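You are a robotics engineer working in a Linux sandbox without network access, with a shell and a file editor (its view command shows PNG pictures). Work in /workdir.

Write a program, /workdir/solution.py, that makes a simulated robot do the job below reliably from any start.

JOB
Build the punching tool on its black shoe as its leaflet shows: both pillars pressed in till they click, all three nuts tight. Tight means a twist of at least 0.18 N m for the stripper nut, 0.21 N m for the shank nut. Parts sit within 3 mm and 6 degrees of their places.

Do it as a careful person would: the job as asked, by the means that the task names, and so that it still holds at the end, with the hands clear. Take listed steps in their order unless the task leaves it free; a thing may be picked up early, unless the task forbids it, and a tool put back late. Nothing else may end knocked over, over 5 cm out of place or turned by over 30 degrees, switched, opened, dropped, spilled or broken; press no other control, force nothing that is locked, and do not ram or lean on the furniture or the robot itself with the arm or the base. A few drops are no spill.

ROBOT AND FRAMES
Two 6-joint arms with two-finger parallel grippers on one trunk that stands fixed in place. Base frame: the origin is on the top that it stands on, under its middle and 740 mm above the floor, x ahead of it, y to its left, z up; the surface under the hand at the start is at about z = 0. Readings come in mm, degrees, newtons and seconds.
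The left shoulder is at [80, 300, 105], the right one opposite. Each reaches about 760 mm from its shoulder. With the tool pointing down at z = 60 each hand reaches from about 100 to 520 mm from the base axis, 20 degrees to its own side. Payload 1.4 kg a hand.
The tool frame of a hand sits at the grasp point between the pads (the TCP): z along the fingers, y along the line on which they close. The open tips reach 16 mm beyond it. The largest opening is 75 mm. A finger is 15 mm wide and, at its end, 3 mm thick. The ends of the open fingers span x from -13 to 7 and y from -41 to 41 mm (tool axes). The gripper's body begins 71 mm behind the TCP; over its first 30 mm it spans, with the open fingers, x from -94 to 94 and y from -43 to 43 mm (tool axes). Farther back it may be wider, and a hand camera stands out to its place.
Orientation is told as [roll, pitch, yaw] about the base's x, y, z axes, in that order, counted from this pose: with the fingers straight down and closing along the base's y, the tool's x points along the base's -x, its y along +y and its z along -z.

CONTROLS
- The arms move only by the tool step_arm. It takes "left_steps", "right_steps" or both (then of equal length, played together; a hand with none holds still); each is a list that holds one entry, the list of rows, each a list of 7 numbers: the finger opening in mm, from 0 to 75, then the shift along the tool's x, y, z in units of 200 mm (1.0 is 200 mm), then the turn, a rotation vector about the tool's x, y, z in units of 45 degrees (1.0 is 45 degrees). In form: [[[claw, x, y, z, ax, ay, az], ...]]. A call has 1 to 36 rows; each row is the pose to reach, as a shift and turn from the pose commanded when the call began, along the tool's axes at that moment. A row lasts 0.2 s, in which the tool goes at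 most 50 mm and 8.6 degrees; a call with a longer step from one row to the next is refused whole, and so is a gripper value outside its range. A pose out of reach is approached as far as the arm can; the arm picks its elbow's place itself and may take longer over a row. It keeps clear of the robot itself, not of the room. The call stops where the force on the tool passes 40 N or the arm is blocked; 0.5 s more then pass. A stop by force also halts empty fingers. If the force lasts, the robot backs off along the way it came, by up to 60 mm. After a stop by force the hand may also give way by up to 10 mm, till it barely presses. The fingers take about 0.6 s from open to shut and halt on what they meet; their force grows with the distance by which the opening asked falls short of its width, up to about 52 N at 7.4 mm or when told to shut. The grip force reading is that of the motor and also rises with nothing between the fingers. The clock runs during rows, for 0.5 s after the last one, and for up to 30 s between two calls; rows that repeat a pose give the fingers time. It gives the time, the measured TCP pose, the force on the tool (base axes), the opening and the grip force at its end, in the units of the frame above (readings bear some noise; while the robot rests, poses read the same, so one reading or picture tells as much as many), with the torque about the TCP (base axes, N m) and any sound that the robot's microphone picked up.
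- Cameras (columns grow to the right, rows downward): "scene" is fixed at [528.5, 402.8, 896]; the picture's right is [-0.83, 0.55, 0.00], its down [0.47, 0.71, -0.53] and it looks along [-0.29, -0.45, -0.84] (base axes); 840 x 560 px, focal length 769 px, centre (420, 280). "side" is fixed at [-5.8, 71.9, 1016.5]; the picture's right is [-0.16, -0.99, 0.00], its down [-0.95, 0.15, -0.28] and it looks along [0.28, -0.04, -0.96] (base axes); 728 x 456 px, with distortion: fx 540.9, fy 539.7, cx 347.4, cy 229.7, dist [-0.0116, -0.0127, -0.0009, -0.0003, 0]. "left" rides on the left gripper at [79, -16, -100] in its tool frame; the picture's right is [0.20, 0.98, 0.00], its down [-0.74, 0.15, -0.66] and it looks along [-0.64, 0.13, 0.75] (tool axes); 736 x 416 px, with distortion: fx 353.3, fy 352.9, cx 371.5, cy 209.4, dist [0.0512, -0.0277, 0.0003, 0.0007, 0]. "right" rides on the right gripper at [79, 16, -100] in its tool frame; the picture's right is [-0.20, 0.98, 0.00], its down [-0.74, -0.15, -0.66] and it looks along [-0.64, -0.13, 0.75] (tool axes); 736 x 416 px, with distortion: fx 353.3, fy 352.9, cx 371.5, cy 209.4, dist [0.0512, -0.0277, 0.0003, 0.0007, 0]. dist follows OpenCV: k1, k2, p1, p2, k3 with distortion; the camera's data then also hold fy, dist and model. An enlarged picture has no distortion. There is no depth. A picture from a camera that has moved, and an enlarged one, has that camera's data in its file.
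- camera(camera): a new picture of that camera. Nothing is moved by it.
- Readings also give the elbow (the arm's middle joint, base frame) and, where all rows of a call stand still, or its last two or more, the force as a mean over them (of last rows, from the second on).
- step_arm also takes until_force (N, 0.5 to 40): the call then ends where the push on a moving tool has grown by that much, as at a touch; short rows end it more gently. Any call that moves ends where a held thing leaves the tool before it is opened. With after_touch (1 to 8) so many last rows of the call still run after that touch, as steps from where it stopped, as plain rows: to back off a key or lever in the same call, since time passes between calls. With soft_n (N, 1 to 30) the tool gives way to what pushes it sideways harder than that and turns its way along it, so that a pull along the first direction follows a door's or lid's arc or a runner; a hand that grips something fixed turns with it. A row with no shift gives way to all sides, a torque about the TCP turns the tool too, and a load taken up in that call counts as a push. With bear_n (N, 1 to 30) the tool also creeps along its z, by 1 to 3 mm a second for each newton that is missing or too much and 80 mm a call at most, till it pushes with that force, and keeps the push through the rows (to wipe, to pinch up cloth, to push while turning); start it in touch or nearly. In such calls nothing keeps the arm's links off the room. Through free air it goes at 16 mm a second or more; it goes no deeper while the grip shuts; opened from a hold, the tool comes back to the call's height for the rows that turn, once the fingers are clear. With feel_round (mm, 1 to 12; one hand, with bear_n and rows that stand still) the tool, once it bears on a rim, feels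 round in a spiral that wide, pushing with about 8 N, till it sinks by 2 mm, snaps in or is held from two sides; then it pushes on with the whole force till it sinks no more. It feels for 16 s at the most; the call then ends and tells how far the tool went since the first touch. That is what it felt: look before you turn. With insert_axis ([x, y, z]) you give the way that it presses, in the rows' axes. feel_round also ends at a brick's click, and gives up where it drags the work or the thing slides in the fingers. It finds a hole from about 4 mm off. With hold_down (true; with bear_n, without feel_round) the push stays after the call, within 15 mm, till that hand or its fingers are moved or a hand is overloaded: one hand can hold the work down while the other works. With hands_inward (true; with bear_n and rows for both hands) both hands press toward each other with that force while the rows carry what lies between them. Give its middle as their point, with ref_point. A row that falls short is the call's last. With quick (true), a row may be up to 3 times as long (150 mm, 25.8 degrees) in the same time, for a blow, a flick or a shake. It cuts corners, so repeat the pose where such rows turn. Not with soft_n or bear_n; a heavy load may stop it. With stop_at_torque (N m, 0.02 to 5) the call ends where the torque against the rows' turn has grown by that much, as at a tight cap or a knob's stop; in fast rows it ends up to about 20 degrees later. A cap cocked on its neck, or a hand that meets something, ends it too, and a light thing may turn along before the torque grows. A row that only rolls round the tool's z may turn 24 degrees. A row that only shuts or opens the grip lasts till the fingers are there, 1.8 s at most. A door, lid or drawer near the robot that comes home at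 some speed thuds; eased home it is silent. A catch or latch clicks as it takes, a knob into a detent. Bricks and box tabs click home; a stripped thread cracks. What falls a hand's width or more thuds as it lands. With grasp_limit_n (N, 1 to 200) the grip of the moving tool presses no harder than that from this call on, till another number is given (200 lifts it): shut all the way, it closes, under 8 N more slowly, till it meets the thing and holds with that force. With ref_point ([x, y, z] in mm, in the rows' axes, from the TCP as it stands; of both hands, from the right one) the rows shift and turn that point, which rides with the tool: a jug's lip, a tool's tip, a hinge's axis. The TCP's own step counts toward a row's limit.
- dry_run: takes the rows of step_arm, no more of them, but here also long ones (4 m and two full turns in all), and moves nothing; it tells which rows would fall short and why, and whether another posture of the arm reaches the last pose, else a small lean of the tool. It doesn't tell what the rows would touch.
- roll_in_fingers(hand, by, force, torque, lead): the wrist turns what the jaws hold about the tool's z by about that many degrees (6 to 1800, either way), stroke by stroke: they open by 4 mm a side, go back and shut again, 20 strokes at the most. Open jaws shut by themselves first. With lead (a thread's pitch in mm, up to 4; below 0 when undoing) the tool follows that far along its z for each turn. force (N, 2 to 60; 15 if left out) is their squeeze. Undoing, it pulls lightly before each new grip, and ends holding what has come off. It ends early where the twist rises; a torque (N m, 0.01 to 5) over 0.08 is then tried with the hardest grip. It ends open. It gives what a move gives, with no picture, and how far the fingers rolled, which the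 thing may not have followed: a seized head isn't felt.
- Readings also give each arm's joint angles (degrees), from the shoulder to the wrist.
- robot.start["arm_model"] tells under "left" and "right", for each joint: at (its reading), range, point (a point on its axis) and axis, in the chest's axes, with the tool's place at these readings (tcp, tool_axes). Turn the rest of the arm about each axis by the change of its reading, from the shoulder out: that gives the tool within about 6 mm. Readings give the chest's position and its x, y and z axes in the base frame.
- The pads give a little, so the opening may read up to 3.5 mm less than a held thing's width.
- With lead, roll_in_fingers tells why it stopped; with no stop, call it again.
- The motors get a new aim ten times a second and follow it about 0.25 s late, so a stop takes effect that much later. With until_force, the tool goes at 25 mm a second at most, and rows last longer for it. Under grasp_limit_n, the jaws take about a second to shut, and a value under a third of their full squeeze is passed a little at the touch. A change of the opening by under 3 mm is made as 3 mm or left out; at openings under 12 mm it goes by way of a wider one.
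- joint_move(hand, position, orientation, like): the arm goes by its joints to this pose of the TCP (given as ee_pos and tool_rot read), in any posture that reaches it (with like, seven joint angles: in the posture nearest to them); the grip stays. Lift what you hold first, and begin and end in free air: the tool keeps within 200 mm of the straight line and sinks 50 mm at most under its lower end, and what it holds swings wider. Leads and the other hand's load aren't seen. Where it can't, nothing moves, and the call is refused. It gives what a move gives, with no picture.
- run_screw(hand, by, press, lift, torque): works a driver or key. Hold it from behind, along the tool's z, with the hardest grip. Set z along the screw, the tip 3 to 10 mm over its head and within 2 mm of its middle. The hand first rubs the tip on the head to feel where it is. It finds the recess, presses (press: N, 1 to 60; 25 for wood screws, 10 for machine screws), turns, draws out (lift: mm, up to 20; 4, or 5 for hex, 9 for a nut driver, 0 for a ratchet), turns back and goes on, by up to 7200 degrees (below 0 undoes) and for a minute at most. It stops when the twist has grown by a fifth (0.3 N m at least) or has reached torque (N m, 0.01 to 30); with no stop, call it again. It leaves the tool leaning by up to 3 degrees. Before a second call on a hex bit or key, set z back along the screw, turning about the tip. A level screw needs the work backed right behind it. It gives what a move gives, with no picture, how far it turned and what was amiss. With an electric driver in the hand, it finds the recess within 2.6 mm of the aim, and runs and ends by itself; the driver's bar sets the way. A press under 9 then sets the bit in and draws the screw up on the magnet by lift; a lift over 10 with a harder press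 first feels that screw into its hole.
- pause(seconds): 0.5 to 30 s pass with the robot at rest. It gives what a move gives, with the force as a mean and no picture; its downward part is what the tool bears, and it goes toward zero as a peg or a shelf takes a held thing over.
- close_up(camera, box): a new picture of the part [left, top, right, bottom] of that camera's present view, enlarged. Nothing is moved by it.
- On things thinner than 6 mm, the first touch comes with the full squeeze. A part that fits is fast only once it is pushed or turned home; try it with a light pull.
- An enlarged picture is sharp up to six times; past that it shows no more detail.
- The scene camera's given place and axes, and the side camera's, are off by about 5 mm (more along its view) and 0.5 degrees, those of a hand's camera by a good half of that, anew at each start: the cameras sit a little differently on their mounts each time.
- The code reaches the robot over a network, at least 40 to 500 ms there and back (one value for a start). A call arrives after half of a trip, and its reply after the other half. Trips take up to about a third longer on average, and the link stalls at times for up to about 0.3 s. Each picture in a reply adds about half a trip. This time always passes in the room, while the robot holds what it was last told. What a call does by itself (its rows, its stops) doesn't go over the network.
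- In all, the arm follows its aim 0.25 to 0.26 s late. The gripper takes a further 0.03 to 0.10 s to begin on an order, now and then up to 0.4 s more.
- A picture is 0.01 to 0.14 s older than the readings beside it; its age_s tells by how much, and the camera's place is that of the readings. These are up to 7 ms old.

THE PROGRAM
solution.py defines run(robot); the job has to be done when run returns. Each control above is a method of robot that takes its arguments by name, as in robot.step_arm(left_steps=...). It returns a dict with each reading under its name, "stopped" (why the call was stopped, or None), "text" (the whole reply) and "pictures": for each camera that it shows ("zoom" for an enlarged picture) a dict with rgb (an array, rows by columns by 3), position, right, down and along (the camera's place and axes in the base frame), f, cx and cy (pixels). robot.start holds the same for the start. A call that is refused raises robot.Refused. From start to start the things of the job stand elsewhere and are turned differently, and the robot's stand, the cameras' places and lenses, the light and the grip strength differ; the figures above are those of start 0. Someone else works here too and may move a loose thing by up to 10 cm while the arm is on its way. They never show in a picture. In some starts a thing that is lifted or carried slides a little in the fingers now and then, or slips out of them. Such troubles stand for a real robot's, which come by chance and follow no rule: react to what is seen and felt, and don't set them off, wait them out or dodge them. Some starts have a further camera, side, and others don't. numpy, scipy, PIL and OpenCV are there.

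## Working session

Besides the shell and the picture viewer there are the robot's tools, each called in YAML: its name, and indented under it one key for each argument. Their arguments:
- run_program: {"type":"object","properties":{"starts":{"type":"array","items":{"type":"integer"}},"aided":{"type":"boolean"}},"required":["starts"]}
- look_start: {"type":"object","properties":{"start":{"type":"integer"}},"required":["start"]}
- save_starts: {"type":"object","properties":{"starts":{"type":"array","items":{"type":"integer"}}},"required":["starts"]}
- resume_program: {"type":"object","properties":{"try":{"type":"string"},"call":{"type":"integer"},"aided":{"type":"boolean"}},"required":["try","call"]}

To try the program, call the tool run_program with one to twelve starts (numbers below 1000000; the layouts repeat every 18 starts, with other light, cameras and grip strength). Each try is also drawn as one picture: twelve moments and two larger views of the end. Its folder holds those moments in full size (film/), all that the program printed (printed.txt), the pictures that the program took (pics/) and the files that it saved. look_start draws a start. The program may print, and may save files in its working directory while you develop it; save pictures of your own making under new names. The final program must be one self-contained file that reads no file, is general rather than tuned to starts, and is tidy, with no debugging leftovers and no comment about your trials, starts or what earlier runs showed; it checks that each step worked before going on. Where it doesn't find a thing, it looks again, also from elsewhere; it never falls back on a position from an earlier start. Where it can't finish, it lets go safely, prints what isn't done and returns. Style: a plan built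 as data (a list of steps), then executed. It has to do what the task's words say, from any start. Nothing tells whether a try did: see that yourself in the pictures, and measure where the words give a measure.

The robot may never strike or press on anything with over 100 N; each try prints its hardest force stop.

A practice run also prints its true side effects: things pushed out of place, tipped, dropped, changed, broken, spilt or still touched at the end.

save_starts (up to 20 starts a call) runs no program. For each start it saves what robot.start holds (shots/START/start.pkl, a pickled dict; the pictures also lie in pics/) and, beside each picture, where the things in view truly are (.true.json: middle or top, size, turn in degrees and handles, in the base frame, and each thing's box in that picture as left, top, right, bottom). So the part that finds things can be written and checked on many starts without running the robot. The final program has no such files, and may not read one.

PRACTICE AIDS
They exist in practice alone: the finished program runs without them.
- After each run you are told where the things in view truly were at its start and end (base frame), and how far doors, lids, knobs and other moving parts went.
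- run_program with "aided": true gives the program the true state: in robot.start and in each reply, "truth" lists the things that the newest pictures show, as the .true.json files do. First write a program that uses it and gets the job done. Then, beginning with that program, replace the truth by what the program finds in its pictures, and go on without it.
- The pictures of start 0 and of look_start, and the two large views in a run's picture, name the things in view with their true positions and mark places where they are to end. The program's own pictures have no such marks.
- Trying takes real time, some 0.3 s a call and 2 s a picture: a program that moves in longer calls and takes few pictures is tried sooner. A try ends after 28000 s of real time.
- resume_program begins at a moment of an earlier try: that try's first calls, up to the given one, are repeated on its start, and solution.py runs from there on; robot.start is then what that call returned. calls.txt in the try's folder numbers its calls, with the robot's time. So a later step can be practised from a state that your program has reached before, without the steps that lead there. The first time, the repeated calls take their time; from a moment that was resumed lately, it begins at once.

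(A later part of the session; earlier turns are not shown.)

View /workdir/pics/m.png

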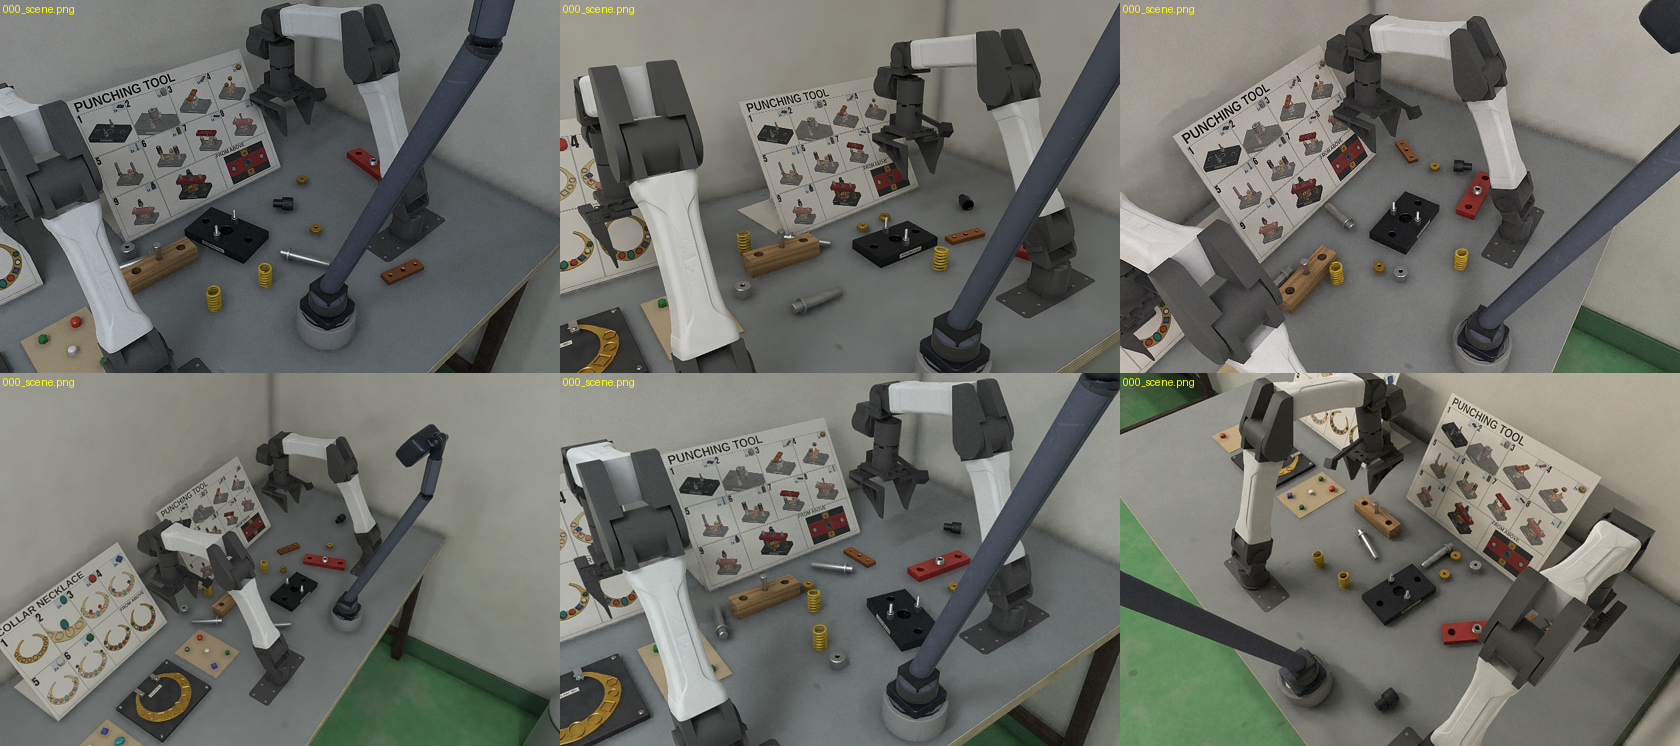

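```bash
cd /workdir; ls; wc -l src/*.py dev/*.py; cat src/a_geom.py src/b_shape.py
```

```text
__pycache__
dev
mont.py
pics
runs
shots
solution.py
src
start0
   131 src/a_geom.py
   111 src/b_shape.py
   122 src/c_parts.py
   212 src/d_view.py
   154 src/e_arm.py
   101 src/f_room.py
   236 src/g_cell.py
   195 src/gs_survey.py
    70 src/h_grasp.py
    61 src/i_route.py
   227 src/j_skills.py
    25 dev/armerr.py
    11 dev/cal1.py
    41 dev/cal2.py
    13 dev/data.py
    13 dev/dbg.py
    71 dev/dims.py
     9 dev/ed.py
    51 dev/fing.py
    11 dev/frc.py
    89 dev/harness.py
    33 dev/kin.py
    10 dev/lay.py
     9 dev/lay2.py
    15 dev/lay3.py
    10 dev/lay4.py
     4 dev/load.py
    19 dev/refit.py
     6 dev/t1.py
    18 dev/t2.py
    21 dev/t3.py
    22 dev/t4.py
    16 dev/t5.py
    33 dev/t6.py
    18 dev/t7.py
    14 dev/t8.py
    46 dev/x0.py
    57 dev/xp.py
  2305 total
"""Build the punching tool on its shoe, step by step as its leaflet shows.

Lengths are in mm and angles in radians; a pose is a 4 x 4 matrix in the base frame.
"""
import contextlib
import copy
import functools
import itertools
import re

import cv2
import numpy as np
from numpy.linalg import inv, norm
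from scipy.optimize import least_squares
from scipy.spatial import ConvexHull, KDTree
from scipy.spatial.transform import Rotation

DEG = np.pi / 180
UP = np.array([0., 0., 1.])


class Trouble(Exception):
    """A step did not work out."""


class NoWay(Trouble):
    """A move was not begun, since it is out of reach or blocked."""


# ---------------------------------------------------------------- poses

def shift(x=0., y=0., z=0.):
    out = np.zeros(np.broadcast(x, y, z).shape + (4, 4)) + np.eye(4)
    out[..., 0, 3], out[..., 1, 3], out[..., 2, 3] = x, y, z
    return out


def turn(axis, angle):
    """Rotation about the axis 'x', 'y' or 'z'; an array of angles gives a stack of poses."""
    i, j = {'x': (1, 2), 'y': (2, 0), 'z': (0, 1)}[axis]
    out = np.zeros(np.shape(angle) + (4, 4)) + np.eye(4)
    out[..., i, i] = out[..., j, j] = np.cos(angle)
    out[..., j, i] = np.sin(angle)
    out[..., i, j] = -np.sin(angle)
    return out


def pose_of(rotation, position):
    out = np.eye(4)
    out[:3, :3], out[:3, 3] = rotation, position
    return out


def nudge(step):
    """The pose for a step of six numbers: a shift and a rotation vector."""
    return pose_of(cv2.Rodrigues(np.array(step[3:6], float))[0], step[:3])


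def step_of(pose):
    return np.r_[pose[:3, 3], Rotation.from_matrix(pose[:3, :3]).as_rotvec()]


def carry(pose, points):
    return points @ np.swapaxes(pose[..., :3, :3], -1, -2) + pose[..., None, :3, 3]


def unit(vector):
    return vector / (norm(vector, axis=-1, keepdims=True) + 1e-12)


def wrap(angle, period=2 * np.pi):
    return (angle + period / 2) % period - period / 2


def angle_between(a, b):
    return np.arccos(np.clip(np.sum(unit(a) * unit(b), -1), -1, 1))


def swing(a, b):
    """The smallest rotation that takes direction a to direction b."""
    return nudge(np.r_[0, 0, 0, unit(np.cross(a, b)) * angle_between(a, b)])


# ---------------------------------------------------------------- the arms' kinematics

SHOULDERS = {'left': np.array([60., 300., 105.]), 'right': np.array([60., -300., 105.])}
SHOULDER_OUT, UPPER_ARM, FOREARM, WRIST, HAND = 20., 264., (-60., 245.), 74., (44., 0., 166.25)
JOINT_LOW = np.array([-148, -88, 2, -88, -88, -118]) * DEG
JOINT_HIGH = np.array([148, 118, 175, 88, 88, 118]) * DEG
TOOL_DOWN = np.diag([-1., 1., -1., 1.])


def links(base, q):
    """Poses of the turret, upper arm, forearm, wrist, wrist's crossing and tool of the arm on this base."""
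    q = np.moveaxis(np.asarray(q, float), -1, 0)
    turret = base @ turn('z', q[0])
    upper = turret @ shift(x=SHOULDER_OUT) @ turn('y', q[1])
    fore = upper @ shift(z=UPPER_ARM) @ turn('y', q[2])
    wrist = fore @ shift(x=FOREARM[0], z=FOREARM[1]) @ turn('y', q[3])
    crossing = wrist @ shift(z=WRIST) @ turn('x', q[4])
    return turret, upper, fore, wrist, crossing, crossing @ turn('z', q[5]) @ shift(*HAND)


def forward(base, q):
    return links(base, q)[-1]


def joints_for(base, tool):
    """Joint angles (elbow up) for one tool pose or a stack; NaN where it is too far."""
    tool = inv(base) @ tool
    centre = tool[..., :3, 3] - tool[..., :3, :3] @ np.array(HAND)
    heading = np.arctan2(centre[..., 1], centre[..., 0])
    local = turn('z', -heading) @ tool
    pitch = np.arctan2(local[..., 0, 2], local[..., 2, 2]) % (2 * np.pi)
    out = np.hypot(centre[..., 0], centre[..., 1]) - SHOULDER_OUT - WRIST * np.sin(pitch)
    high = centre[..., 2] - WRIST * np.cos(pitch)
    fore = np.hypot(*FOREARM)
    cos = (out ** 2 + high ** 2 - UPPER_ARM ** 2 - fore ** 2) / (2 * UPPER_ARM * fore)
    bend = np.arccos(np.where(abs(cos) <= 1, cos, np.nan))
    lean = np.arctan2(out, high) - np.arctan2(fore * np.sin(bend), UPPER_ARM + fore * cos)
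    elbow = bend + np.arctan2(-FOREARM[0], FOREARM[1])
    return np.stack([heading, lean, elbow, pitch - lean - elbow,
                     -np.arcsin(np.clip(local[..., 1, 2], -1, 1)),
                     np.arctan2(local[..., 1, 0], local[..., 1, 1])], -1)


def joint_room(q):
    """How far the nearest joint is from its end; a stretched elbow counts as an end."""
    room = np.minimum(q - JOINT_LOW, JOINT_HIGH - q).min(-1)
    return np.nan_to_num(np.minimum(room, (q[..., 2] - 24 * DEG) / 2), nan=-1.)


# ---------------------------------------------------------------- shapes

class Shape:
    """A body of cones and convex hulls, with the edges that a camera can see on it."""

    def __init__(self, pitch=2.):
        self.pitch = pitch
        self.cones, self.hulls = [], []
        self.points, self.tangents, self.bulges = np.zeros((0, 3)), np.zeros((0, 3)), np.zeros(0)
        self.corners = np.zeros((0, 3))

    def add_edge(self, points, tangents, bulge=0.):
        """With a bulge, the points are the middle of a round wire, and its outline is the edge."""
        self.bulges = np.r_[self.bulges, np.full(len(points), bulge)]
        self.points = np.vstack([self.points, points])
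        self.tangents = np.vstack([self.tangents, np.broadcast_to(tangents, points.shape)])
        return self

    def spaced(self, a, b):
        count = max(2, int(norm(b - a) / self.pitch))
        return a + np.outer((np.arange(count) + .5) / count, b - a)

    def line(self, *corners):
        corners = np.array(corners, float)
        for a, b in zip(corners, corners[1:]):
            self.add_edge(self.spaced(a, b), unit(b - a))
        return self

    def ring(self, radius, z, x=0., y=0., bulge=0.):
        angle = np.linspace(0, 2 * np.pi, max(14, int(7 * radius / self.pitch)), endpoint=False)
        cos, sin = np.cos(angle), np.sin(angle)
        return self.add_edge(np.c_[x + radius * cos, y + radius * sin, z + 0 * cos],
                             np.c_[-sin, cos, 0 * cos], bulge)

    def lathe(self, profile, x=0., y=0., rings=None):
        """A turned body from (radius, z) pairs; rings picks the pairs that show as an edge."""
        for k, (radius, z) in enumerate(profile):
            if rings is None or k in rings:
                self.ring(radius, z, x, y)
            box = [(x + i * radius, y + j * radius, z) for i in (-1, 1) for j in (-1, 1)]
            self.corners = np.vstack([self.corners, box])
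        self.cones += [(x, y, z0, r0, z1, r1)
                       for (r0, z0), (r1, z1) in zip(profile, profile[1:]) if z1 > z0]
        return self

    def hull(self, corners):
        corners = np.array(corners, float)
        self.hulls.append(np.unique(ConvexHull(corners).equations.round(5), axis=0))
        self.corners = np.vstack([self.corners, corners])
        return self

    def block(self, low, high, edges=True):
        corners = np.array(list(itertools.product(*zip(low, high))), float)
        for a, b in itertools.combinations(corners, 2):
            if edges and np.sum(a != b) == 1:
                self.line(a, b)
        return self.hull(corners)

    def hides(self, eye, points, swell=0.):
        """Which points the body hides from the eye, all in the body's own frame."""
        hidden = np.zeros(len(points), bool)
        way = eye - points
        with np.errstate(divide='ignore', invalid='ignore'):
            for planes in self.hulls:
                outside = points @ planes[:, :3].T + planes[:, 3] - swell
                rate = way @ planes[:, :3].T + 1e-9
                cut = -outside / rate
                hidden |= (np.where(rate < 0, cut, 0).max(1).clip(0)
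                           < np.where(rate > 0, cut, 1).min(1).clip(None, 1))
            for x, y, z0, r0, z1, r1 in self.cones:
                ends = (np.array([[z0 - swell], [z1 + swell]]) - points[:, 2]) / (way[:, 2] + 1e-9)
                first, last = ends.min(0).clip(0), ends.max(0).clip(None, 1)
                slope = (r1 - r0) / (z1 - z0)
                dx, dy = points[:, 0] - x, points[:, 1] - y
                radius, growth = r0 + swell + slope * (points[:, 2] - z0), slope * way[:, 2]
                a = way[:, 0] ** 2 + way[:, 1] ** 2 - growth ** 2
                b = dx * way[:, 0] + dy * way[:, 1] - radius * growth
                t = np.stack([first, last, np.clip(-b / a, first, last)])
                inside = a * t * t + 2 * b * t + dx * dx + dy * dy - radius ** 2 < 0
                hidden |= (first < last) & inside.any(0)
        return hidden

    def edges(self, eye):
        """Points and tangents of the edges and outlines that are in view of the eye."""
        points = [self.points + self.bulges[:, None] * unit(np.cross(self.tangents, eye - self.points))]
        tangents = [self.tangents]
        for x, y, z0, r0, z1, r1 in self.cones:
            cos = (r0 + (r1 - r0) * (eye[2] - z0) / (z1 - z0)) / (np.hypot(eye[0] - x, eye[1] - y) + 1e-9)
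            for sign in (-1, 1) if abs(cos) < 1 and z1 - z0 > 2.5 else ():
                angle = np.arctan2(eye[1] - y, eye[0] - x) + sign * np.arccos(cos)
                a, b = (np.array([x + r * np.cos(angle), y + r * np.sin(angle), z])
                        for r, z in ((r0, z0), (r1, z1)))
                points.append(self.spaced(a, b))
                tangents.append(np.broadcast_to(unit(b - a), points[-1].shape))
        points, tangents = np.vstack(points), np.vstack(tangents)
        seen = ~self.hides(eye, points, -.2)
        return points[seen], tangents[seen]

    def distance(self, points):
        """Distance of the points from the body (a lower bound near corners), below 0 inside."""
        out = np.full(points.shape[:-1], np.inf)
        for planes in self.hulls:
            out = np.minimum(out, (points @ planes[:, :3].T + planes[:, 3]).max(-1))
        for x, y, z0, r0, z1, r1 in self.cones:
            radial = np.hypot(points[..., 0] - x, points[..., 1] - y) - max(r0, r1)
            axial = abs(points[..., 2] - (z0 + z1) / 2) - (z1 - z0) / 2
            out = np.minimum(out, np.where((radial > 0) & (axial > 0), np.hypot(radial, axial),
                                           np.maximum(radial, axial)))
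        return out
```

```bash
cd /workdir; cat src/c_parts.py src/d_view.py
```

```text
# ---------------------------------------------------------------- the things, as measured

SHOE_TOP, STUD_Y, BORE_X = 20., 30., 55.


def shoe_shape():
    shape = Shape(2.5).block((-75, -45, 0), (75, 45, SHOE_TOP)).ring(14, SHOE_TOP)
    for sign in (-1, 1):
        shape.ring(8.2, SHOE_TOP, sign * BORE_X)
        shape.lathe([(7, SHOE_TOP), (7, 34), (3, 34), (3, 53.5), (2, 55)], 0, sign * STUD_Y, (1, 4))
    return shape


def bar_shape():
    shape = Shape().block((-43, -13, 0), (43, 13, 10)).ring(4.5, 10)
    return shape.ring(3.7, 10, -STUD_Y).ring(3.7, 10, STUD_Y)


def plate_shape():
    shape = Shape(2.5).block((-75, -22, 0), (75, 22, 16)).lathe([(9.5, 16), (9.5, 26)], rings=(1,))
    return shape.ring(5.6, 26).ring(8.3, 16, -BORE_X).ring(8.3, 16, BORE_X)


def spring_shape():
    shape = Shape(1.5).lathe([(6, 0), (12.4, 3.5), (12.4, 40.5), (6, 44)], rings=())
    for z, bulge in itertools.product((3.5, 40.5), (-2, 2)):
        shape.ring(10.7, z, bulge=bulge)
    return shape


def rack_shape():
    return Shape(2.5).block((-71, -20, 0), (71, 20, 34)).ring(8.7, 34, -48).ring(8.7, 34, 48)


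def leaflet_shape(half):
    face = [(0, -half, 0), (0, half, 0), (150, half, 265), (150, -half, 265)]
    return Shape(8.).line(*face, face[0]).hull(face + [(193, -half, 0), (193, half, 0)])


@functools.cache
def hand_shape(opening):
    """The two fingers and the gripper's body in the tool frame, with the fingers' outlines."""
    shape = Shape(1.5)
    for sign in (-1, 1):
        def at(*corners):
            return [(x, sign * (y + opening / 2), z) for x, y, z in corners]
        shape.line(*at((7, 23, -50), (6.8, 7.2, -11.5), (6.3, 2.7, 16), (6.3, 0, 16),
                       (-5.7, 0, 16), (-25.8, 0, -10), (-43.2, 0, -35)))
        middle = [(6.8, 0, -11.5), (6.8, 7.2, -11.5), (-27, 0, -11.5), (-27, 7.2, -11.5)]
        upper = [(7, 0, -50), (7, 23, -50), (-60, 0, -50), (-60, 23, -50)]
        shape.hull(at((6.3, 0, 16), (6.3, 2.7, 16), (-5.7, 0, 16), (-5.7, 2.7, 16), *middle))
        shape.hull(at(*middle, *upper))
        shape.hull(at(*upper, *itertools.product((7, -94), (0, 25), (-60, -72))))
    return shape.block((-94, -45, -100), (10, 45, -64), edges=False)


# colours: (brightness, redness, yellowness), as logarithms against the grey table
BLACK, STEEL, PAPER, WOOD = (-.95, 0, -.04), (.15, 0, .02), (.45, .02, .05), (0, .25, .36)
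RED, ORANGE, YELLOW = (-.6, .88, .07), (-.2, .49, .46), (-.15, .22, .82)


class Kind:
    """What all things of one sort share. Their frame stands at the foot, with z up when fitted.

    grips: (height on the axis, width there, how far the fingertips reach past that point).
    lying: (height of the axis at the foot, its slope) for a round part on its side.
    """

    def __init__(self, name, shape, colour=None, grips=(), lying=None, foot=0., drop=0., knurl=None):
        self.name, self.shape, self.colour = name, shape, colour
        self.grips, self.drop, self.knurl = grips, drop, knurl
        self.round = not shape.hulls
        self.middle = (shape.corners.min(0) + shape.corners.max(0)) / 2
        self.size = np.ptp(shape.corners, axis=0)
        self.standing = shift(z=foot)
        self.lying = lying and shift(-self.middle[2], 0, lying[0]) @ turn('y', np.pi / 2 + lying[1] * DEG)
        self.stances = [self.standing] + ([self.lying] if lying else [])  # how it can rest on the table


SHOE = Kind('shoe', shoe_shape(), BLACK)
RACK = Kind('rack', rack_shape(), WOOD)
LEAFLET = Kind('leaflet', leaflet_shape(210), PAPER)
DIE = Kind('die', Shape(1.5).lathe([(13.5, 0), (13.5, 21), (12.5, 22)], rings=(0, 2)).ring(4.2, 22), STEEL,
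           [(17.5, 27, 5)], (13.5, 0))
BAR = Kind('stripper bar', bar_shape(), ORANGE, [(5.5, 26, 4)])
NUT = Kind('stripper nut', Shape(1.5).lathe([(12.4, 4), (12.4, 14)]).ring(3.4, 14), YELLOW, [(8, 25, 5)], knurl=4.5)
PILLAR = Kind('pillar', Shape(1.5).lathe([(8, 0), (8, 14), (13, 14), (13, 18), (8, 18), (8, 91), (6, 99)],
                                         rings=(0, 2, 3, 6)), STEEL,
              [(48, 16, 7), (62, 16, 7), (78, 16, 7)], (14.2, 3.8))
SPRING = Kind('spring', spring_shape(), YELLOW, [(28, 25, 7)], (12.5, 0))
PLATE = Kind('punch plate', plate_shape(), RED, [(7.5, 44, 5.5)])
PUNCH = Kind('punch', Shape(1.).lathe([(4, 0), (4, 11), (5, 11), (5, 55), (7.5, 55), (7.5, 64.3), (6.8, 65)],
                                      rings=(4, 5, 6)), STEEL, [(61, 15, 4.5)], (4, -3.6), foot=4, drop=2)
SHANK = Kind('shank nut', Shape(1.5).lathe([(14.5, 0), (14.5, 24), (9, 24), (9, 44)], rings=(0, 1, 3)).ring(10.7, 0),
             BLACK, [(14, 29, 7), (37, 18, 7)], (14.5, 0), knurl=11)
POLE = Kind('camera pole', Shape(9.).lathe([(52, 0), (52, 45), (42, 45), (42, 80), (24, 80), (24, 900)]))
FOOT = Kind('foot of an arm', Shape(9.).block((-40, -102, 0), (40, 102, 6)).lathe([(48, 0), (48, 140)]))
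BACKDROP = Kind('row of the leaflets', leaflet_shape(900))
SIDE_FENCE = Kind('end of the work place', Shape().block((-400, -99, 0), (900, 0, 700), edges=False))
UNSEEN = Kind('room of parts not yet seen', Shape().block((130, -520, 0), (600, 420, 70), edges=False))


class Thing:
    def __init__(self, kind, pose):
        self.kind, self.pose = kind, pose
        self.seat = None  # its pose in the shoe's frame, once it is fitted
        self.fast = False  # it has clicked in or is screwed tight
        self.propped = False  # it rests on something other than the table

    @property
    def middle(self):
        return self.pose[:3, :3] @ self.kind.middle + self.pose[:3, 3]

    @property
    def corners(self):
        return carry(self.pose, self.kind.shape.corners)

    @property
    def upright(self):
        return self.pose[2, 2] > .9

# ---------------------------------------------------------------- pictures and fitting shapes to them

class Lens:
    """A camera without its picture. pose is the camera's: x right, y down, z ahead."""

    def __init__(self, picture):
        self.f, self.centre = picture['f'], np.array([picture['cx'], picture['cy']]) - .5
        self.size = np.array(picture['rgb'].shape[1::-1])
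        axes = np.array([picture['right'], picture['down'], picture['along']]).T
        self.pose = self.given = pose_of(Rotation.from_matrix(axes).as_matrix(), picture['position'])
        self.screens = []  # (shape, its pose from the camera, margin) of the robot's own parts

    def project(self, points):
        """Pixels of points that are given in the camera's frame."""
        return self.f * points[..., :2] / np.maximum(points[..., 2:], 1.) + self.centre

    def box_round(self, points, margin):
        """The part of the picture, for a close-up, that holds the points and margin mm round them."""
        pixels = self.project(points)
        low, high = pixels.min(0).clip(0, self.size), pixels.max(0).clip(0, self.size)
        span = high - low + 2 * margin * self.f / max(np.median(points[:, 2]), 50)
        half = self.size / 2 * np.clip((span / self.size).max(), 1 / 6, 1)
        middle = ((low + high) / 2).clip(half, self.size - half)
        return np.rint(np.r_[middle - half, middle + half]).astype(int).tolist()

    def shows(self, points, screens=(), border=3, whole=False):
        pixels = self.project(points)
        seen = (points[:, 2] > 10) & ((pixels > border) & (pixels < self.size - 1 - border)).all(1)
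        for shape, pose, margin in () if whole else [*self.screens, *screens]:
            if seen.any():
                back = inv(pose)
                seen[seen] = ~shape.hides(back[:3, 3], carry(back, points[seen]), margin)
        return seen

    def outline(self, shape, pose, screens=(), whole=False):
        """The visible edge points of a shape at a pose (from the camera), their pixels and normals."""
        points, tangents = shape.edges(inv(pose)[:3, 3])
        ahead = carry(pose, points)
        seen = slice(None) if whole else self.shows(ahead, screens)
        points, ahead, tangents = points[seen], ahead[seen], tangents[seen] @ pose[:3, :3].T
        along = tangents[:, :2] - ahead[:, :2] * tangents[:, 2:] / ahead[:, 2:]
        keep = norm(along, axis=1) > .25
        return points[keep], ahead[keep], unit(along[keep, ::-1] * [-1, 1])


def cells_of(pixels, scale, chart):
    """Rows and columns of the pixels in a chart that has cells of scale x scale pixels and a rim of one cell."""
    cells = np.rint((pixels - scale // 2) / scale + 1).astype(int)
    return cells[..., 1].clip(0, chart.shape[0] - 1), cells[..., 0].clip(0, chart.shape[1] - 1)


class View(Lens):
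    """One picture, free of distortion."""

    def __init__(self, picture):
        super().__init__(picture)
        rgb = picture['rgb']
        if picture.get('dist') is not None:
            lens = np.array([[self.f, 0, self.centre[0]], [0, picture['fy'], self.centre[1]], [0, 0, 1]])
            plain = lens.copy()
            plain[1, 1] = self.f
            rgb = cv2.undistort(rgb, lens, np.array(picture['dist'], float), None, plain)
        self.image = np.log(rgb.astype(np.float32) + 14)
        self.answers = {}

    def find_edges(self, pixels, normals, reach):
        """For each pixel, the offset along its normal to the likeliest edge, and that edge's clearness."""
        stride = max(1., reach / 14)
        count = int(np.ceil(reach / stride)) + 3
        image = self.blurred(.6 * round(stride) + .15)
        offsets = np.arange(-count, count + 1) * stride
        grid = (pixels[:, None, None] + offsets[:, None, None] * normals[:, None, None]
                + np.arange(-3, 4)[:, None] * stride * (normals[:, ::-1] * [1, -1])[:, None, None])
        grid = grid.reshape(len(pixels), -1, 2).astype(np.float32)
        samples = cv2.remap(image, grid, None, cv2.INTER_LINEAR, borderMode=cv2.BORDER_REPLICATE)
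        profile = samples.reshape(len(pixels), len(offsets), -1, 3).mean(2)
        slope = norm(profile[:, 2:] - profile[:, :-2], axis=2)
        before, middle, after = slope[:, :-2], slope[:, 1:-1], slope[:, 2:]
        floor = max(.045, 2.2 * np.percentile(slope, 30))
        clear = np.where((middle >= before) & (middle > after), middle ** 2 / (middle ** 2 + floor ** 2), 0)
        offsets = offsets[2:-2]
        best = np.argmax(clear * middle ** .25 * np.exp(-.7 * (offsets / reach) ** 2), 1)
        pick = np.arange(len(pixels)), best
        bend = np.minimum(before[pick] - 2 * middle[pick] + after[pick], -1e-6)
        return offsets[best] + stride * np.clip((before[pick] - after[pick]) / (2 * bend), -.5, .5), clear[pick]

    def blurred(self, sigma):
        if sigma not in self.answers:
            self.answers[sigma] = cv2.GaussianBlur(self.image, (0, 0), sigma)
        return self.answers[sigma]

    def has_colour(self, colour, zoom):
        """A chart of the pixels that have this colour; steel also has to shine out of its surroundings."""
        red, green, blue = cv2.split(self.blurred(1.15))
        tints = np.dstack([green, red - green, green - blue])
        off = tints - np.median(tints[:len(tints) // 2:5, ::5], (0, 1)) - colour
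        same = (abs(off[..., 0]) < .65) & (norm(off[..., 1:], axis=2) < .1 + .3 * norm(colour[1:]))
        if colour is STEEL:
            same &= cv2.morphologyEx(green, cv2.MORPH_TOPHAT, np.ones((int(28 * zoom),) * 2)) > .14
        return np.pad(same.astype(np.float32), 1)

    def edge_maps(self, scale):
        """How clearly an edge runs through each cell of scale x scale pixels, for 8 directions."""
        if ('edges', scale) not in self.answers:
            image = cv2.GaussianBlur(self.image, (0, 0), .55 * scale + .25)
            image = image[scale // 2::scale, scale // 2::scale]
            gx, gy = (cv2.Sobel(image, cv2.CV_32F, k, 1 - k) / 4 for k in (1, 0))
            floor = max(.08, 2.5 * float(np.median(norm(gx, axis=2))))
            maps = []
            for angle in np.arange(8) * np.pi / 8:
                cos, sin = np.float32(np.cos(angle)), np.float32(np.sin(angle))
                across = ((gx * cos + gy * sin) ** 2).sum(2)
                along = ((gy * cos - gx * sin) ** 2).sum(2)
                clear = (across - 2 * along).clip(0) / (across + along + floor ** 2)
                maps.append(np.pad(clear - .5 * cv2.blur(clear, (11, 11)), 1))
            self.answers['edges', scale] = np.array(maps, np.float32)
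        return self.answers['edges', scale]

    def edge_score(self, pixels, normals, scale):
        """Looks up the edge maps; pixels outside the picture count as no edge."""
        direction = np.rint(np.arctan2(normals[..., 1], normals[..., 0]) * 8 / np.pi).astype(int) % 8
        maps = self.edge_maps(scale)
        return maps[direction, *cells_of(pixels, scale, maps[0])]

    def best_slide(self, outlines, reach):
        """The shift in the picture, of up to reach pixels, that lays the outlines best on its edges."""
        pixels = self.project(np.vstack([o[1] for o in outlines]))
        normals = np.vstack([o[2] for o in outlines])
        if len(pixels) < 8:
            return np.zeros(2)
        thin, scale = 1 + len(pixels) // 260, int(np.clip(reach // 22, 2, 6))
        steps = np.arange(-int(reach / scale), int(reach / scale) + 1) * scale
        slides = np.stack(np.meshgrid(steps, steps), -1).reshape(-1, 2)
        score = self.edge_score(pixels[::thin] + slides[:, None], normals[::thin], scale).mean(1)
        return slides[np.argmax(score * (1 - .2 * (norm(slides, axis=1) / reach) ** 2))].astype(float)


class Sighting:
    """A shape in a view; place(x) gives its pose from the camera for the unknowns x."""

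    def __init__(self, view, shape, screens, place):
        self.view, self.shape, self.place, self.screens = view, shape, place, screens
        self.support, self.count = 0., 0

    def outline(self, x):
        return self.view.outline(self.shape, self.place(x), self.screens)

    def equations(self, x, reach, slide=None):
        """Rows of the linearised fit in mm: their gradients, misses and clearness."""
        view, pose = self.view, self.place(x)
        points, ahead, normals = self.outline(x)
        self.count, self.support = len(points), 0.
        if len(points) < 4:
            return np.zeros((0, len(x))), np.zeros(0), np.zeros(0), np.zeros(0)
        size = ahead[:, 2] / view.f
        if slide is None:
            miss, clear = view.find_edges(view.project(ahead), normals, max(2., reach / np.median(size)))
        else:
            miss, clear = normals @ slide, np.ones(len(points))
        push = np.c_[normals, -np.sum(normals * ahead[:, :2], 1) / ahead[:, 2]] @ pose[:3, :3]
        back = inv(pose)
        change = np.array([back @ self.place(x + step) - np.eye(4) for step in np.eye(len(x)) * 1e-5]) * 1e5
        twist = np.c_[change[:, :3, 3], change[:, 2, 1], change[:, 0, 2], change[:, 1, 0]]
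        self.support = float(np.mean(clear * (abs(miss) < np.maximum(1.2, .5 / size))))
        return np.c_[push, np.cross(points, push)] @ twist.T, miss * size, clear, np.hypot(.2, .5 * size)


NARROW = (3., 2., 1.2, .8, .6)
WIDE = (6., 4.5, *NARROW)


def fit(sightings, start, spread, search=0., reaches=NARROW):
    """Moves the unknowns till the shapes lie on the pictures' edges.

    spread is how uncertain the start is (deviations or a covariance), search how far in mm the
    shapes may lie from it in the pictures. Gives the unknowns and their covariance.
    """
    start = np.array(start, float)
    prior = inv(np.diag(np.square(spread)) if np.ndim(spread) == 1 else spread)
    x, known = start, prior
    for reach in ([None] if search else []) + list(reaches):
        slides = {}
        for view in {s.view for s in sightings} if reach is None else ():
            outlines = [s.outline(x) for s in sightings if s.view is view]
            depths = np.concatenate([o[1][:, 2] for o in outlines])
            if len(depths):
                slides[view] = view.best_slide(outlines, search * view.f / np.median(depths))
        rows = [s.equations(x, reach, slides.get(s.view)) for s in sightings]
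        share = np.concatenate([np.full(len(r[1]), 25 / (25 + len(r[1]))) for r in rows])
        gradient, miss, clear, noise = (np.concatenate(column) for column in zip(*rows))
        step = np.zeros(len(x))
        for narrowing in (1., .6, .4, .3):
            scale = np.maximum(noise, (reach or 8.) * narrowing)
            left = miss - gradient @ step
            weight = share * clear / (1 + (left / scale) ** 2) ** 2 / np.maximum(noise, .4 * scale) ** 2
            known = prior + gradient.T @ (weight[:, None] * gradient)
            step = np.linalg.solve(known, prior @ (start - x) + gradient.T @ (weight * miss))
        x = x + step
    for sighting in sightings:
        sighting.equations(x, .6)
    return x, inv(known)



class FixedCamera:
    def __init__(self, robot, name):
        self.name, self.lens = name, Lens(robot.start['pictures'][name])
        self.eye = self.lens.given

    def locate(self, view):
        view.pose = self.eye
```

```bash
cd /workdir; cat src/e_arm.py src/f_room.py
```

```text
# ---------------------------------------------------------------- driving an arm

FRICTION_LAG = np.array([.15, .2, .25, .25, .2, .17]) * DEG
PLAY = np.array([.11, 0, 0, 0, 0, 0]) * DEG
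ERROR_USUAL = np.r_[np.zeros(6), np.array([0, .05, .3, .2]) * DEG, np.zeros(5)]
ERROR_SPREAD = np.r_[np.array([.5, .7, .7, 2, 2, 2, .04, .05, .2, .2]) * DEG, 7, 7, 2, .6 * DEG, .6 * DEG]
LINK_MASSES = [(1, (0, 0, 130), 1.2), (2, (-45, 0, 130), 1.), (3, (0, 0, 40), .45), (4, (0, 0, 20), .4),
               (5, (-35, 0, -95), .7)]
UPPER_ARM_SHAPE = Shape(99.).lathe([(48, -30), (48, UPPER_ARM + 40)])
FOREARM_SHAPE = Shape(99.).lathe([(45, -30), (45, FOREARM[1] + 30)], x=-55)


def gravity_torques(q):
    """What the arm's own weight loads each joint with, in N m."""
    frames = links(np.eye(4), q)
    out = np.zeros(np.shape(q))
    for joint, axis in ((1, 1), (2, 1), (3, 1), (4, 0)):
        frame = frames[joint]
        for link, place, mass in LINK_MASSES[joint - 1:]:
            lever = carry(frames[link], np.array([place]))[..., 0, :] - frame[..., :3, 3]
            out[..., joint] += np.sum(np.cross(lever, -UP * mass / 102) * frame[..., :3, axis], -1)
    return out


class Arm:
    """One arm. Its readings are off by errors: six joint offsets, four sags, its base's shift and lean."""

    def __init__(self, robot, name):
        self.robot, self.name = robot, name
        self.errors, self.given_base = ERROR_USUAL, shift(*SHOULDERS[name])
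        self.held = None  # the thing in the fingers
        self.hold = self.gripped = None  # its pose in the tool frame: as last seen, and as it was gripped
        self.heard = ''
        self.motors, self.slack = None, np.zeros(6)  # slack: where the links lie within their gears' play
        self.take_in(robot.start)
        self.aim, self.opening = self.motors, 75.
        self.lens = Lens(robot.start['pictures'][name])
        self.mount = self.given_mount = inv(self.reading) @ self.lens.given

    def take_in(self, reply):
        roll, pitch, yaw = np.radians(reply[self.name + '_tool_rot'])
        self.take_reading(shift(*reply[self.name + '_ee_pos'])
                          @ turn('z', yaw) @ turn('y', pitch) @ turn('x', roll) @ TOOL_DOWN)
        self.width, self.force = reply[self.name + '_width'], np.array(reply[self.name + '_force'])
        self.heard += ' '.join(re.findall('heard: .*', reply.get('text', '')))
        return reply

    def take_reading(self, pose):
        self.reading = pose
        self.turn_motors(joints_for(self.given_base, pose))
        if self.held:
            self.held.pose = self.tool @ self.hold

    def turn_motors(self, motors):
        if self.motors is not None:
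            self.slack = np.clip(self.slack + self.motors - motors, -PLAY, PLAY)
        self.motors = motors

    def error(self, q, errors=None):
        errors = self.errors if errors is None else errors
        return errors[:6] + np.r_[0, errors[6:10], 0] * gravity_torques(q)

    def base_for(self, errors):
        return self.given_base @ nudge(np.r_[errors[10:], 0])

    @property
    def base(self):
        return self.base_for(self.errors)

    @property
    def joints(self):
        return self.motors + self.slack + self.error(self.motors)

    @property
    def tool(self):
        return forward(self.base, self.joints)

    @property
    def eye(self):
        return self.tool @ self.mount

    def locate(self, view):
        """Gives a new picture of the hand's camera its true pose."""
        self.take_reading(view.given @ inv(self.given_mount))
        view.pose = self.eye

    def screens(self, camera):
        """The arm's own parts as they may hide things from a camera."""
        frames = inv(camera) @ np.array(links(self.base, self.joints))
        return [(UPPER_ARM_SHAPE, frames[1], 0.), (FOREARM_SHAPE, frames[2], 0.),
                (hand_shape(round(self.width)), frames[5], 1.5)]

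    def play(self, aims, openings=None, **options):
        """Sends one row for each set of motor angles."""
        openings = np.broadcast_to(self.opening if openings is None else openings, len(aims))
        steps = [step_of(pose) for pose in inv(forward(self.base, self.aim)) @ forward(self.base, aims)]
        rows = [[float(opening), *(step[:3] / 200).tolist(), *(step[3:] / (45 * DEG)).tolist()]
                for opening, step in zip(openings, steps)]
        reply = self.robot.step_arm(**{self.name + '_steps': [rows]}, **options)
        for aim in () if reply['stopped'] else aims[:-2]:
            self.turn_motors(aim)
        self.take_in(reply)
        self.opening = openings[-1]
        gave_way = reply['stopped'] or 'out of reach' in reply['text'] or 'bear_n' in options
        self.aim = self.motors if gave_way else aims[-1]
        return reply

    def aims_for(self, path, stride, swivel=7. * DEG):
        """Motor angles along a path of true joint angles, at most stride mm and swivel apart."""
        path = np.array(path)
        path = np.vstack([self.motors + self.slack, path - self.error(path - self.error(path))])
        fine = np.vstack([np.linspace(a, b, 12, endpoint=False) for a, b in zip(path, path[1:])] + [path[-1]])
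        poses = forward(self.base, fine)
        moves = inv(poses[:-1]) @ poses[1:]
        effort = np.maximum(norm(moves[:, :3, 3], axis=1) / stride,
                            Rotation.from_matrix(moves[:, :3, :3]).magnitude() / swivel)
        effort = np.r_[0, np.cumsum(effort + 1e-9)]
        marks = np.linspace(0, effort[-1], int(effort[-1] * 1.04) + 2)[1:]
        aims = np.stack([np.interp(marks, effort, column) for column in fine.T], 1)
        return aims + (FRICTION_LAG + PLAY) * np.tanh(np.diff(aims, axis=0, prepend=path[:1]) / (.05 * DEG))

    def follow(self, path, stride=42., opening=None, **options):
        aims = self.aims_for(path, stride)
        for first in range(0, len(aims), 36):
            reply = self.play(aims[first:first + 36], opening, **options)
            if reply['stopped'] or 'out of reach' in reply['text']:
                break
        return reply

    def line_to(self, goal):
        """True joint angles along the straight way to a tool pose."""
        start = self.tool
        step = step_of(inv(start) @ goal)
        count = 1 + int(norm(step[:3]) / 12 + norm(step[3:]) / .15)
        path = joints_for(self.base, np.array([start @ nudge(step * k / count) for k in range(1, count + 1)]))
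        if not (joint_room(path) > -1.5 * DEG).all():
            raise NoWay(f'the {self.name} arm cannot reach along its way')
        return path

    def slide(self, goal, stride=15., **options):
        return self.follow(self.line_to(goal), stride, **options)

    def grip(self, opening, **options):
        return self.play(self.aim[None], opening, **options)

    def reset_aim(self):
        """After a touch the robot's command is unknown; a move by joints to where it stands sets it."""
        angles = Rotation.from_matrix((self.reading @ TOOL_DOWN)[:3, :3]).as_euler('xyz', degrees=True)
        aim = self.motors
        self.take_in(self.robot.joint_move(hand=self.name, position=self.reading[:3, 3].tolist(),
                                           orientation=angles.tolist()))
        self.aim = aim


# ---------------------------------------------------------------- keeping clear of things

def beads(*corners, radius, pitch):
    """Balls (x, y, z, radius) along a line of corners."""
    corners = np.array(corners, float)
    rows = [np.linspace(a, b, 2 + int(norm(b - a) / pitch)) for a, b in zip(corners, corners[1:])]
    points = np.unique(np.vstack(rows), axis=0)
    return np.c_[points, np.full(len(points), radius)]


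@functools.cache
def hand_balls(side, opening):
    """Balls that fill the fingers, the gripper and its camera, in the tool frame."""
    finger = np.vstack([
        beads((4, 4, -10), (5, 1.4, 14.6), (-4.4, 1.4, 14.6), (-24, 4, -10), radius=1.4, pitch=5),
        beads((5, 6, -11), (5, 3.6, 2), (-14, 3.6, 2), (-25, 6, -11), radius=1.4, pitch=7),
        beads((2, 6, -22), (-30, 6, -22), radius=5.5, pitch=9),
        beads((0, 9, -36), (-40, 9, -36), radius=8.5, pitch=12),
        beads((-3, 12, -54), (-62, 12, -54), radius=13, pitch=16)]) + [0, opening / 2, 0, 0]
    eye = 16 if side == 'right' else -16
    body = [beads((-82, y, z), (-2, y, z), radius=18, pitch=20) for y in (-31, 0, 31) for z in (-74, -92)]
    return np.vstack([finger, finger * [1, -1, 1, 1], *body, [(84, eye, -107, 25)],
                      beads((-10, 0, -125), (70, eye, -115), radius=15, pitch=20),
                      beads((-44, 0, -120), (-44, 0, -166), radius=42, pitch=30)])


ARM_BALLS = [(1, beads((0, 0, 120), (0, 0, UPPER_ARM), radius=48, pitch=50)),
             (2, beads((-45, 0, 0), (FOREARM[0], 0, FOREARM[1]), radius=42, pitch=50)),
             (3, np.array([(0, 0, 45, 50.)]))]


def load_balls(kind):
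    """Balls that fill a part, in its own frame."""
    half = kind.size / 2
    if kind.round:
        radius = min(half[0], half[2])
        return beads((0, 0, radius / 2), (0, 0, 2 * kind.middle[2] - radius / 2), radius=half[0], pitch=8)
    edge = min(half[2], 8)
    x, y = half[:2] - edge / 2
    return beads((x, y, edge), (-x, y, edge), (-x, -y, edge), (x, -y, edge), (x, y, edge), radius=edge, pitch=14)


def body_balls(arm, q, opening, load=None):
    """Centres and radii of the balls that fill an arm at joint angles q; load is (kind, hold)."""
    frames = links(arm.base, q)
    groups = [(frames[5], hand_balls(arm.name, round(opening)))] + [(frames[k], balls) for k, balls in ARM_BALLS]
    if load:
        groups.append((frames[5] @ load[1], load_balls(load[0])))
    return (np.concatenate([carry(frame, balls[:, :3]) for frame, balls in groups], -2),
            np.concatenate([balls[:, 3] for _, balls in groups]))


def gaps(centres, radii, things, cap=30.):
    """For each ball its distance from the nearest of the things, up to cap."""
    radii = np.broadcast_to(radii, centres.shape[:-1])
    out = np.full(radii.shape, cap)
    flat, reach = centres.reshape(-1, 3), radii.max() + cap
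    low, high = flat.min(0) - reach, flat.max(0) + reach
    for thing in things:
        corners = thing.corners
        first, last = corners.min(0), corners.max(0)
        if (first < high).all() and (last > low).all():
            near = (np.maximum(first - centres, centres - last).max(-1) < radii + cap)
            gap = thing.kind.shape.distance(carry(inv(thing.pose), centres[near])) - radii[near]
            out[near] = np.minimum(out[near], gap)
    return out


def find_way(start, goal, room, rng):
    """Joint angles to pass between start and goal so that room(path) stays wide enough."""
    ends = np.minimum(room(np.array([start, goal])) - 1.5, 14)

    def clear(a, b):
        path = np.linspace(a, b, 3 + int(abs(b - a).max() / (2.2 * DEG)))
        need = np.minimum(14, np.minimum(ends[0] + 30 * abs(path - start).max(1),
                                         ends[1] + 30 * abs(path - goal).max(1)))
        return all((room(path[k::3]) >= need[k::3]).all() for k in (1, 2, 0))

    if clear(start, goal):
        return [goal]
    trees = [[[start]], [[goal]]]
    for attempt in range(400):
        grown, other = trees[attempt % 2], trees[1 - attempt % 2]
        branch = grown[rng.integers(len(grown)) if attempt > 12 else 0]
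        span = rng.uniform(.3, 1.) * (1 + attempt / 60)
        via = (branch[-1] + rng.uniform(0, .5) * (other[0][0] - branch[-1])
               + span * (np.array([0, -14, -6, 0, 0, 0]) + rng.normal(size=6) * [5, 7, 9, 12, 8, 10]) * DEG)
        via = via.clip(JOINT_LOW + 4 * DEG, JOINT_HIGH - 4 * DEG)
        if joint_room(via) < 2 * DEG or not clear(branch[-1], via):
            continue
        grown.append(branch + [via])
        for twig in sorted(other, key=lambda twig: len(twig) + norm(twig[-1] - via))[:3]:
            if clear(via, twig[-1]):
                way = (grown[-1] + twig[::-1])[::1 if attempt % 2 == 0 else -1]
                for k in range(len(way) - 2, 0, -1):
                    if clear(way[k - 1], way[k + 1]):
                        del way[k]
                return way[1:]
    raise NoWay('no clear way for the arm')
```

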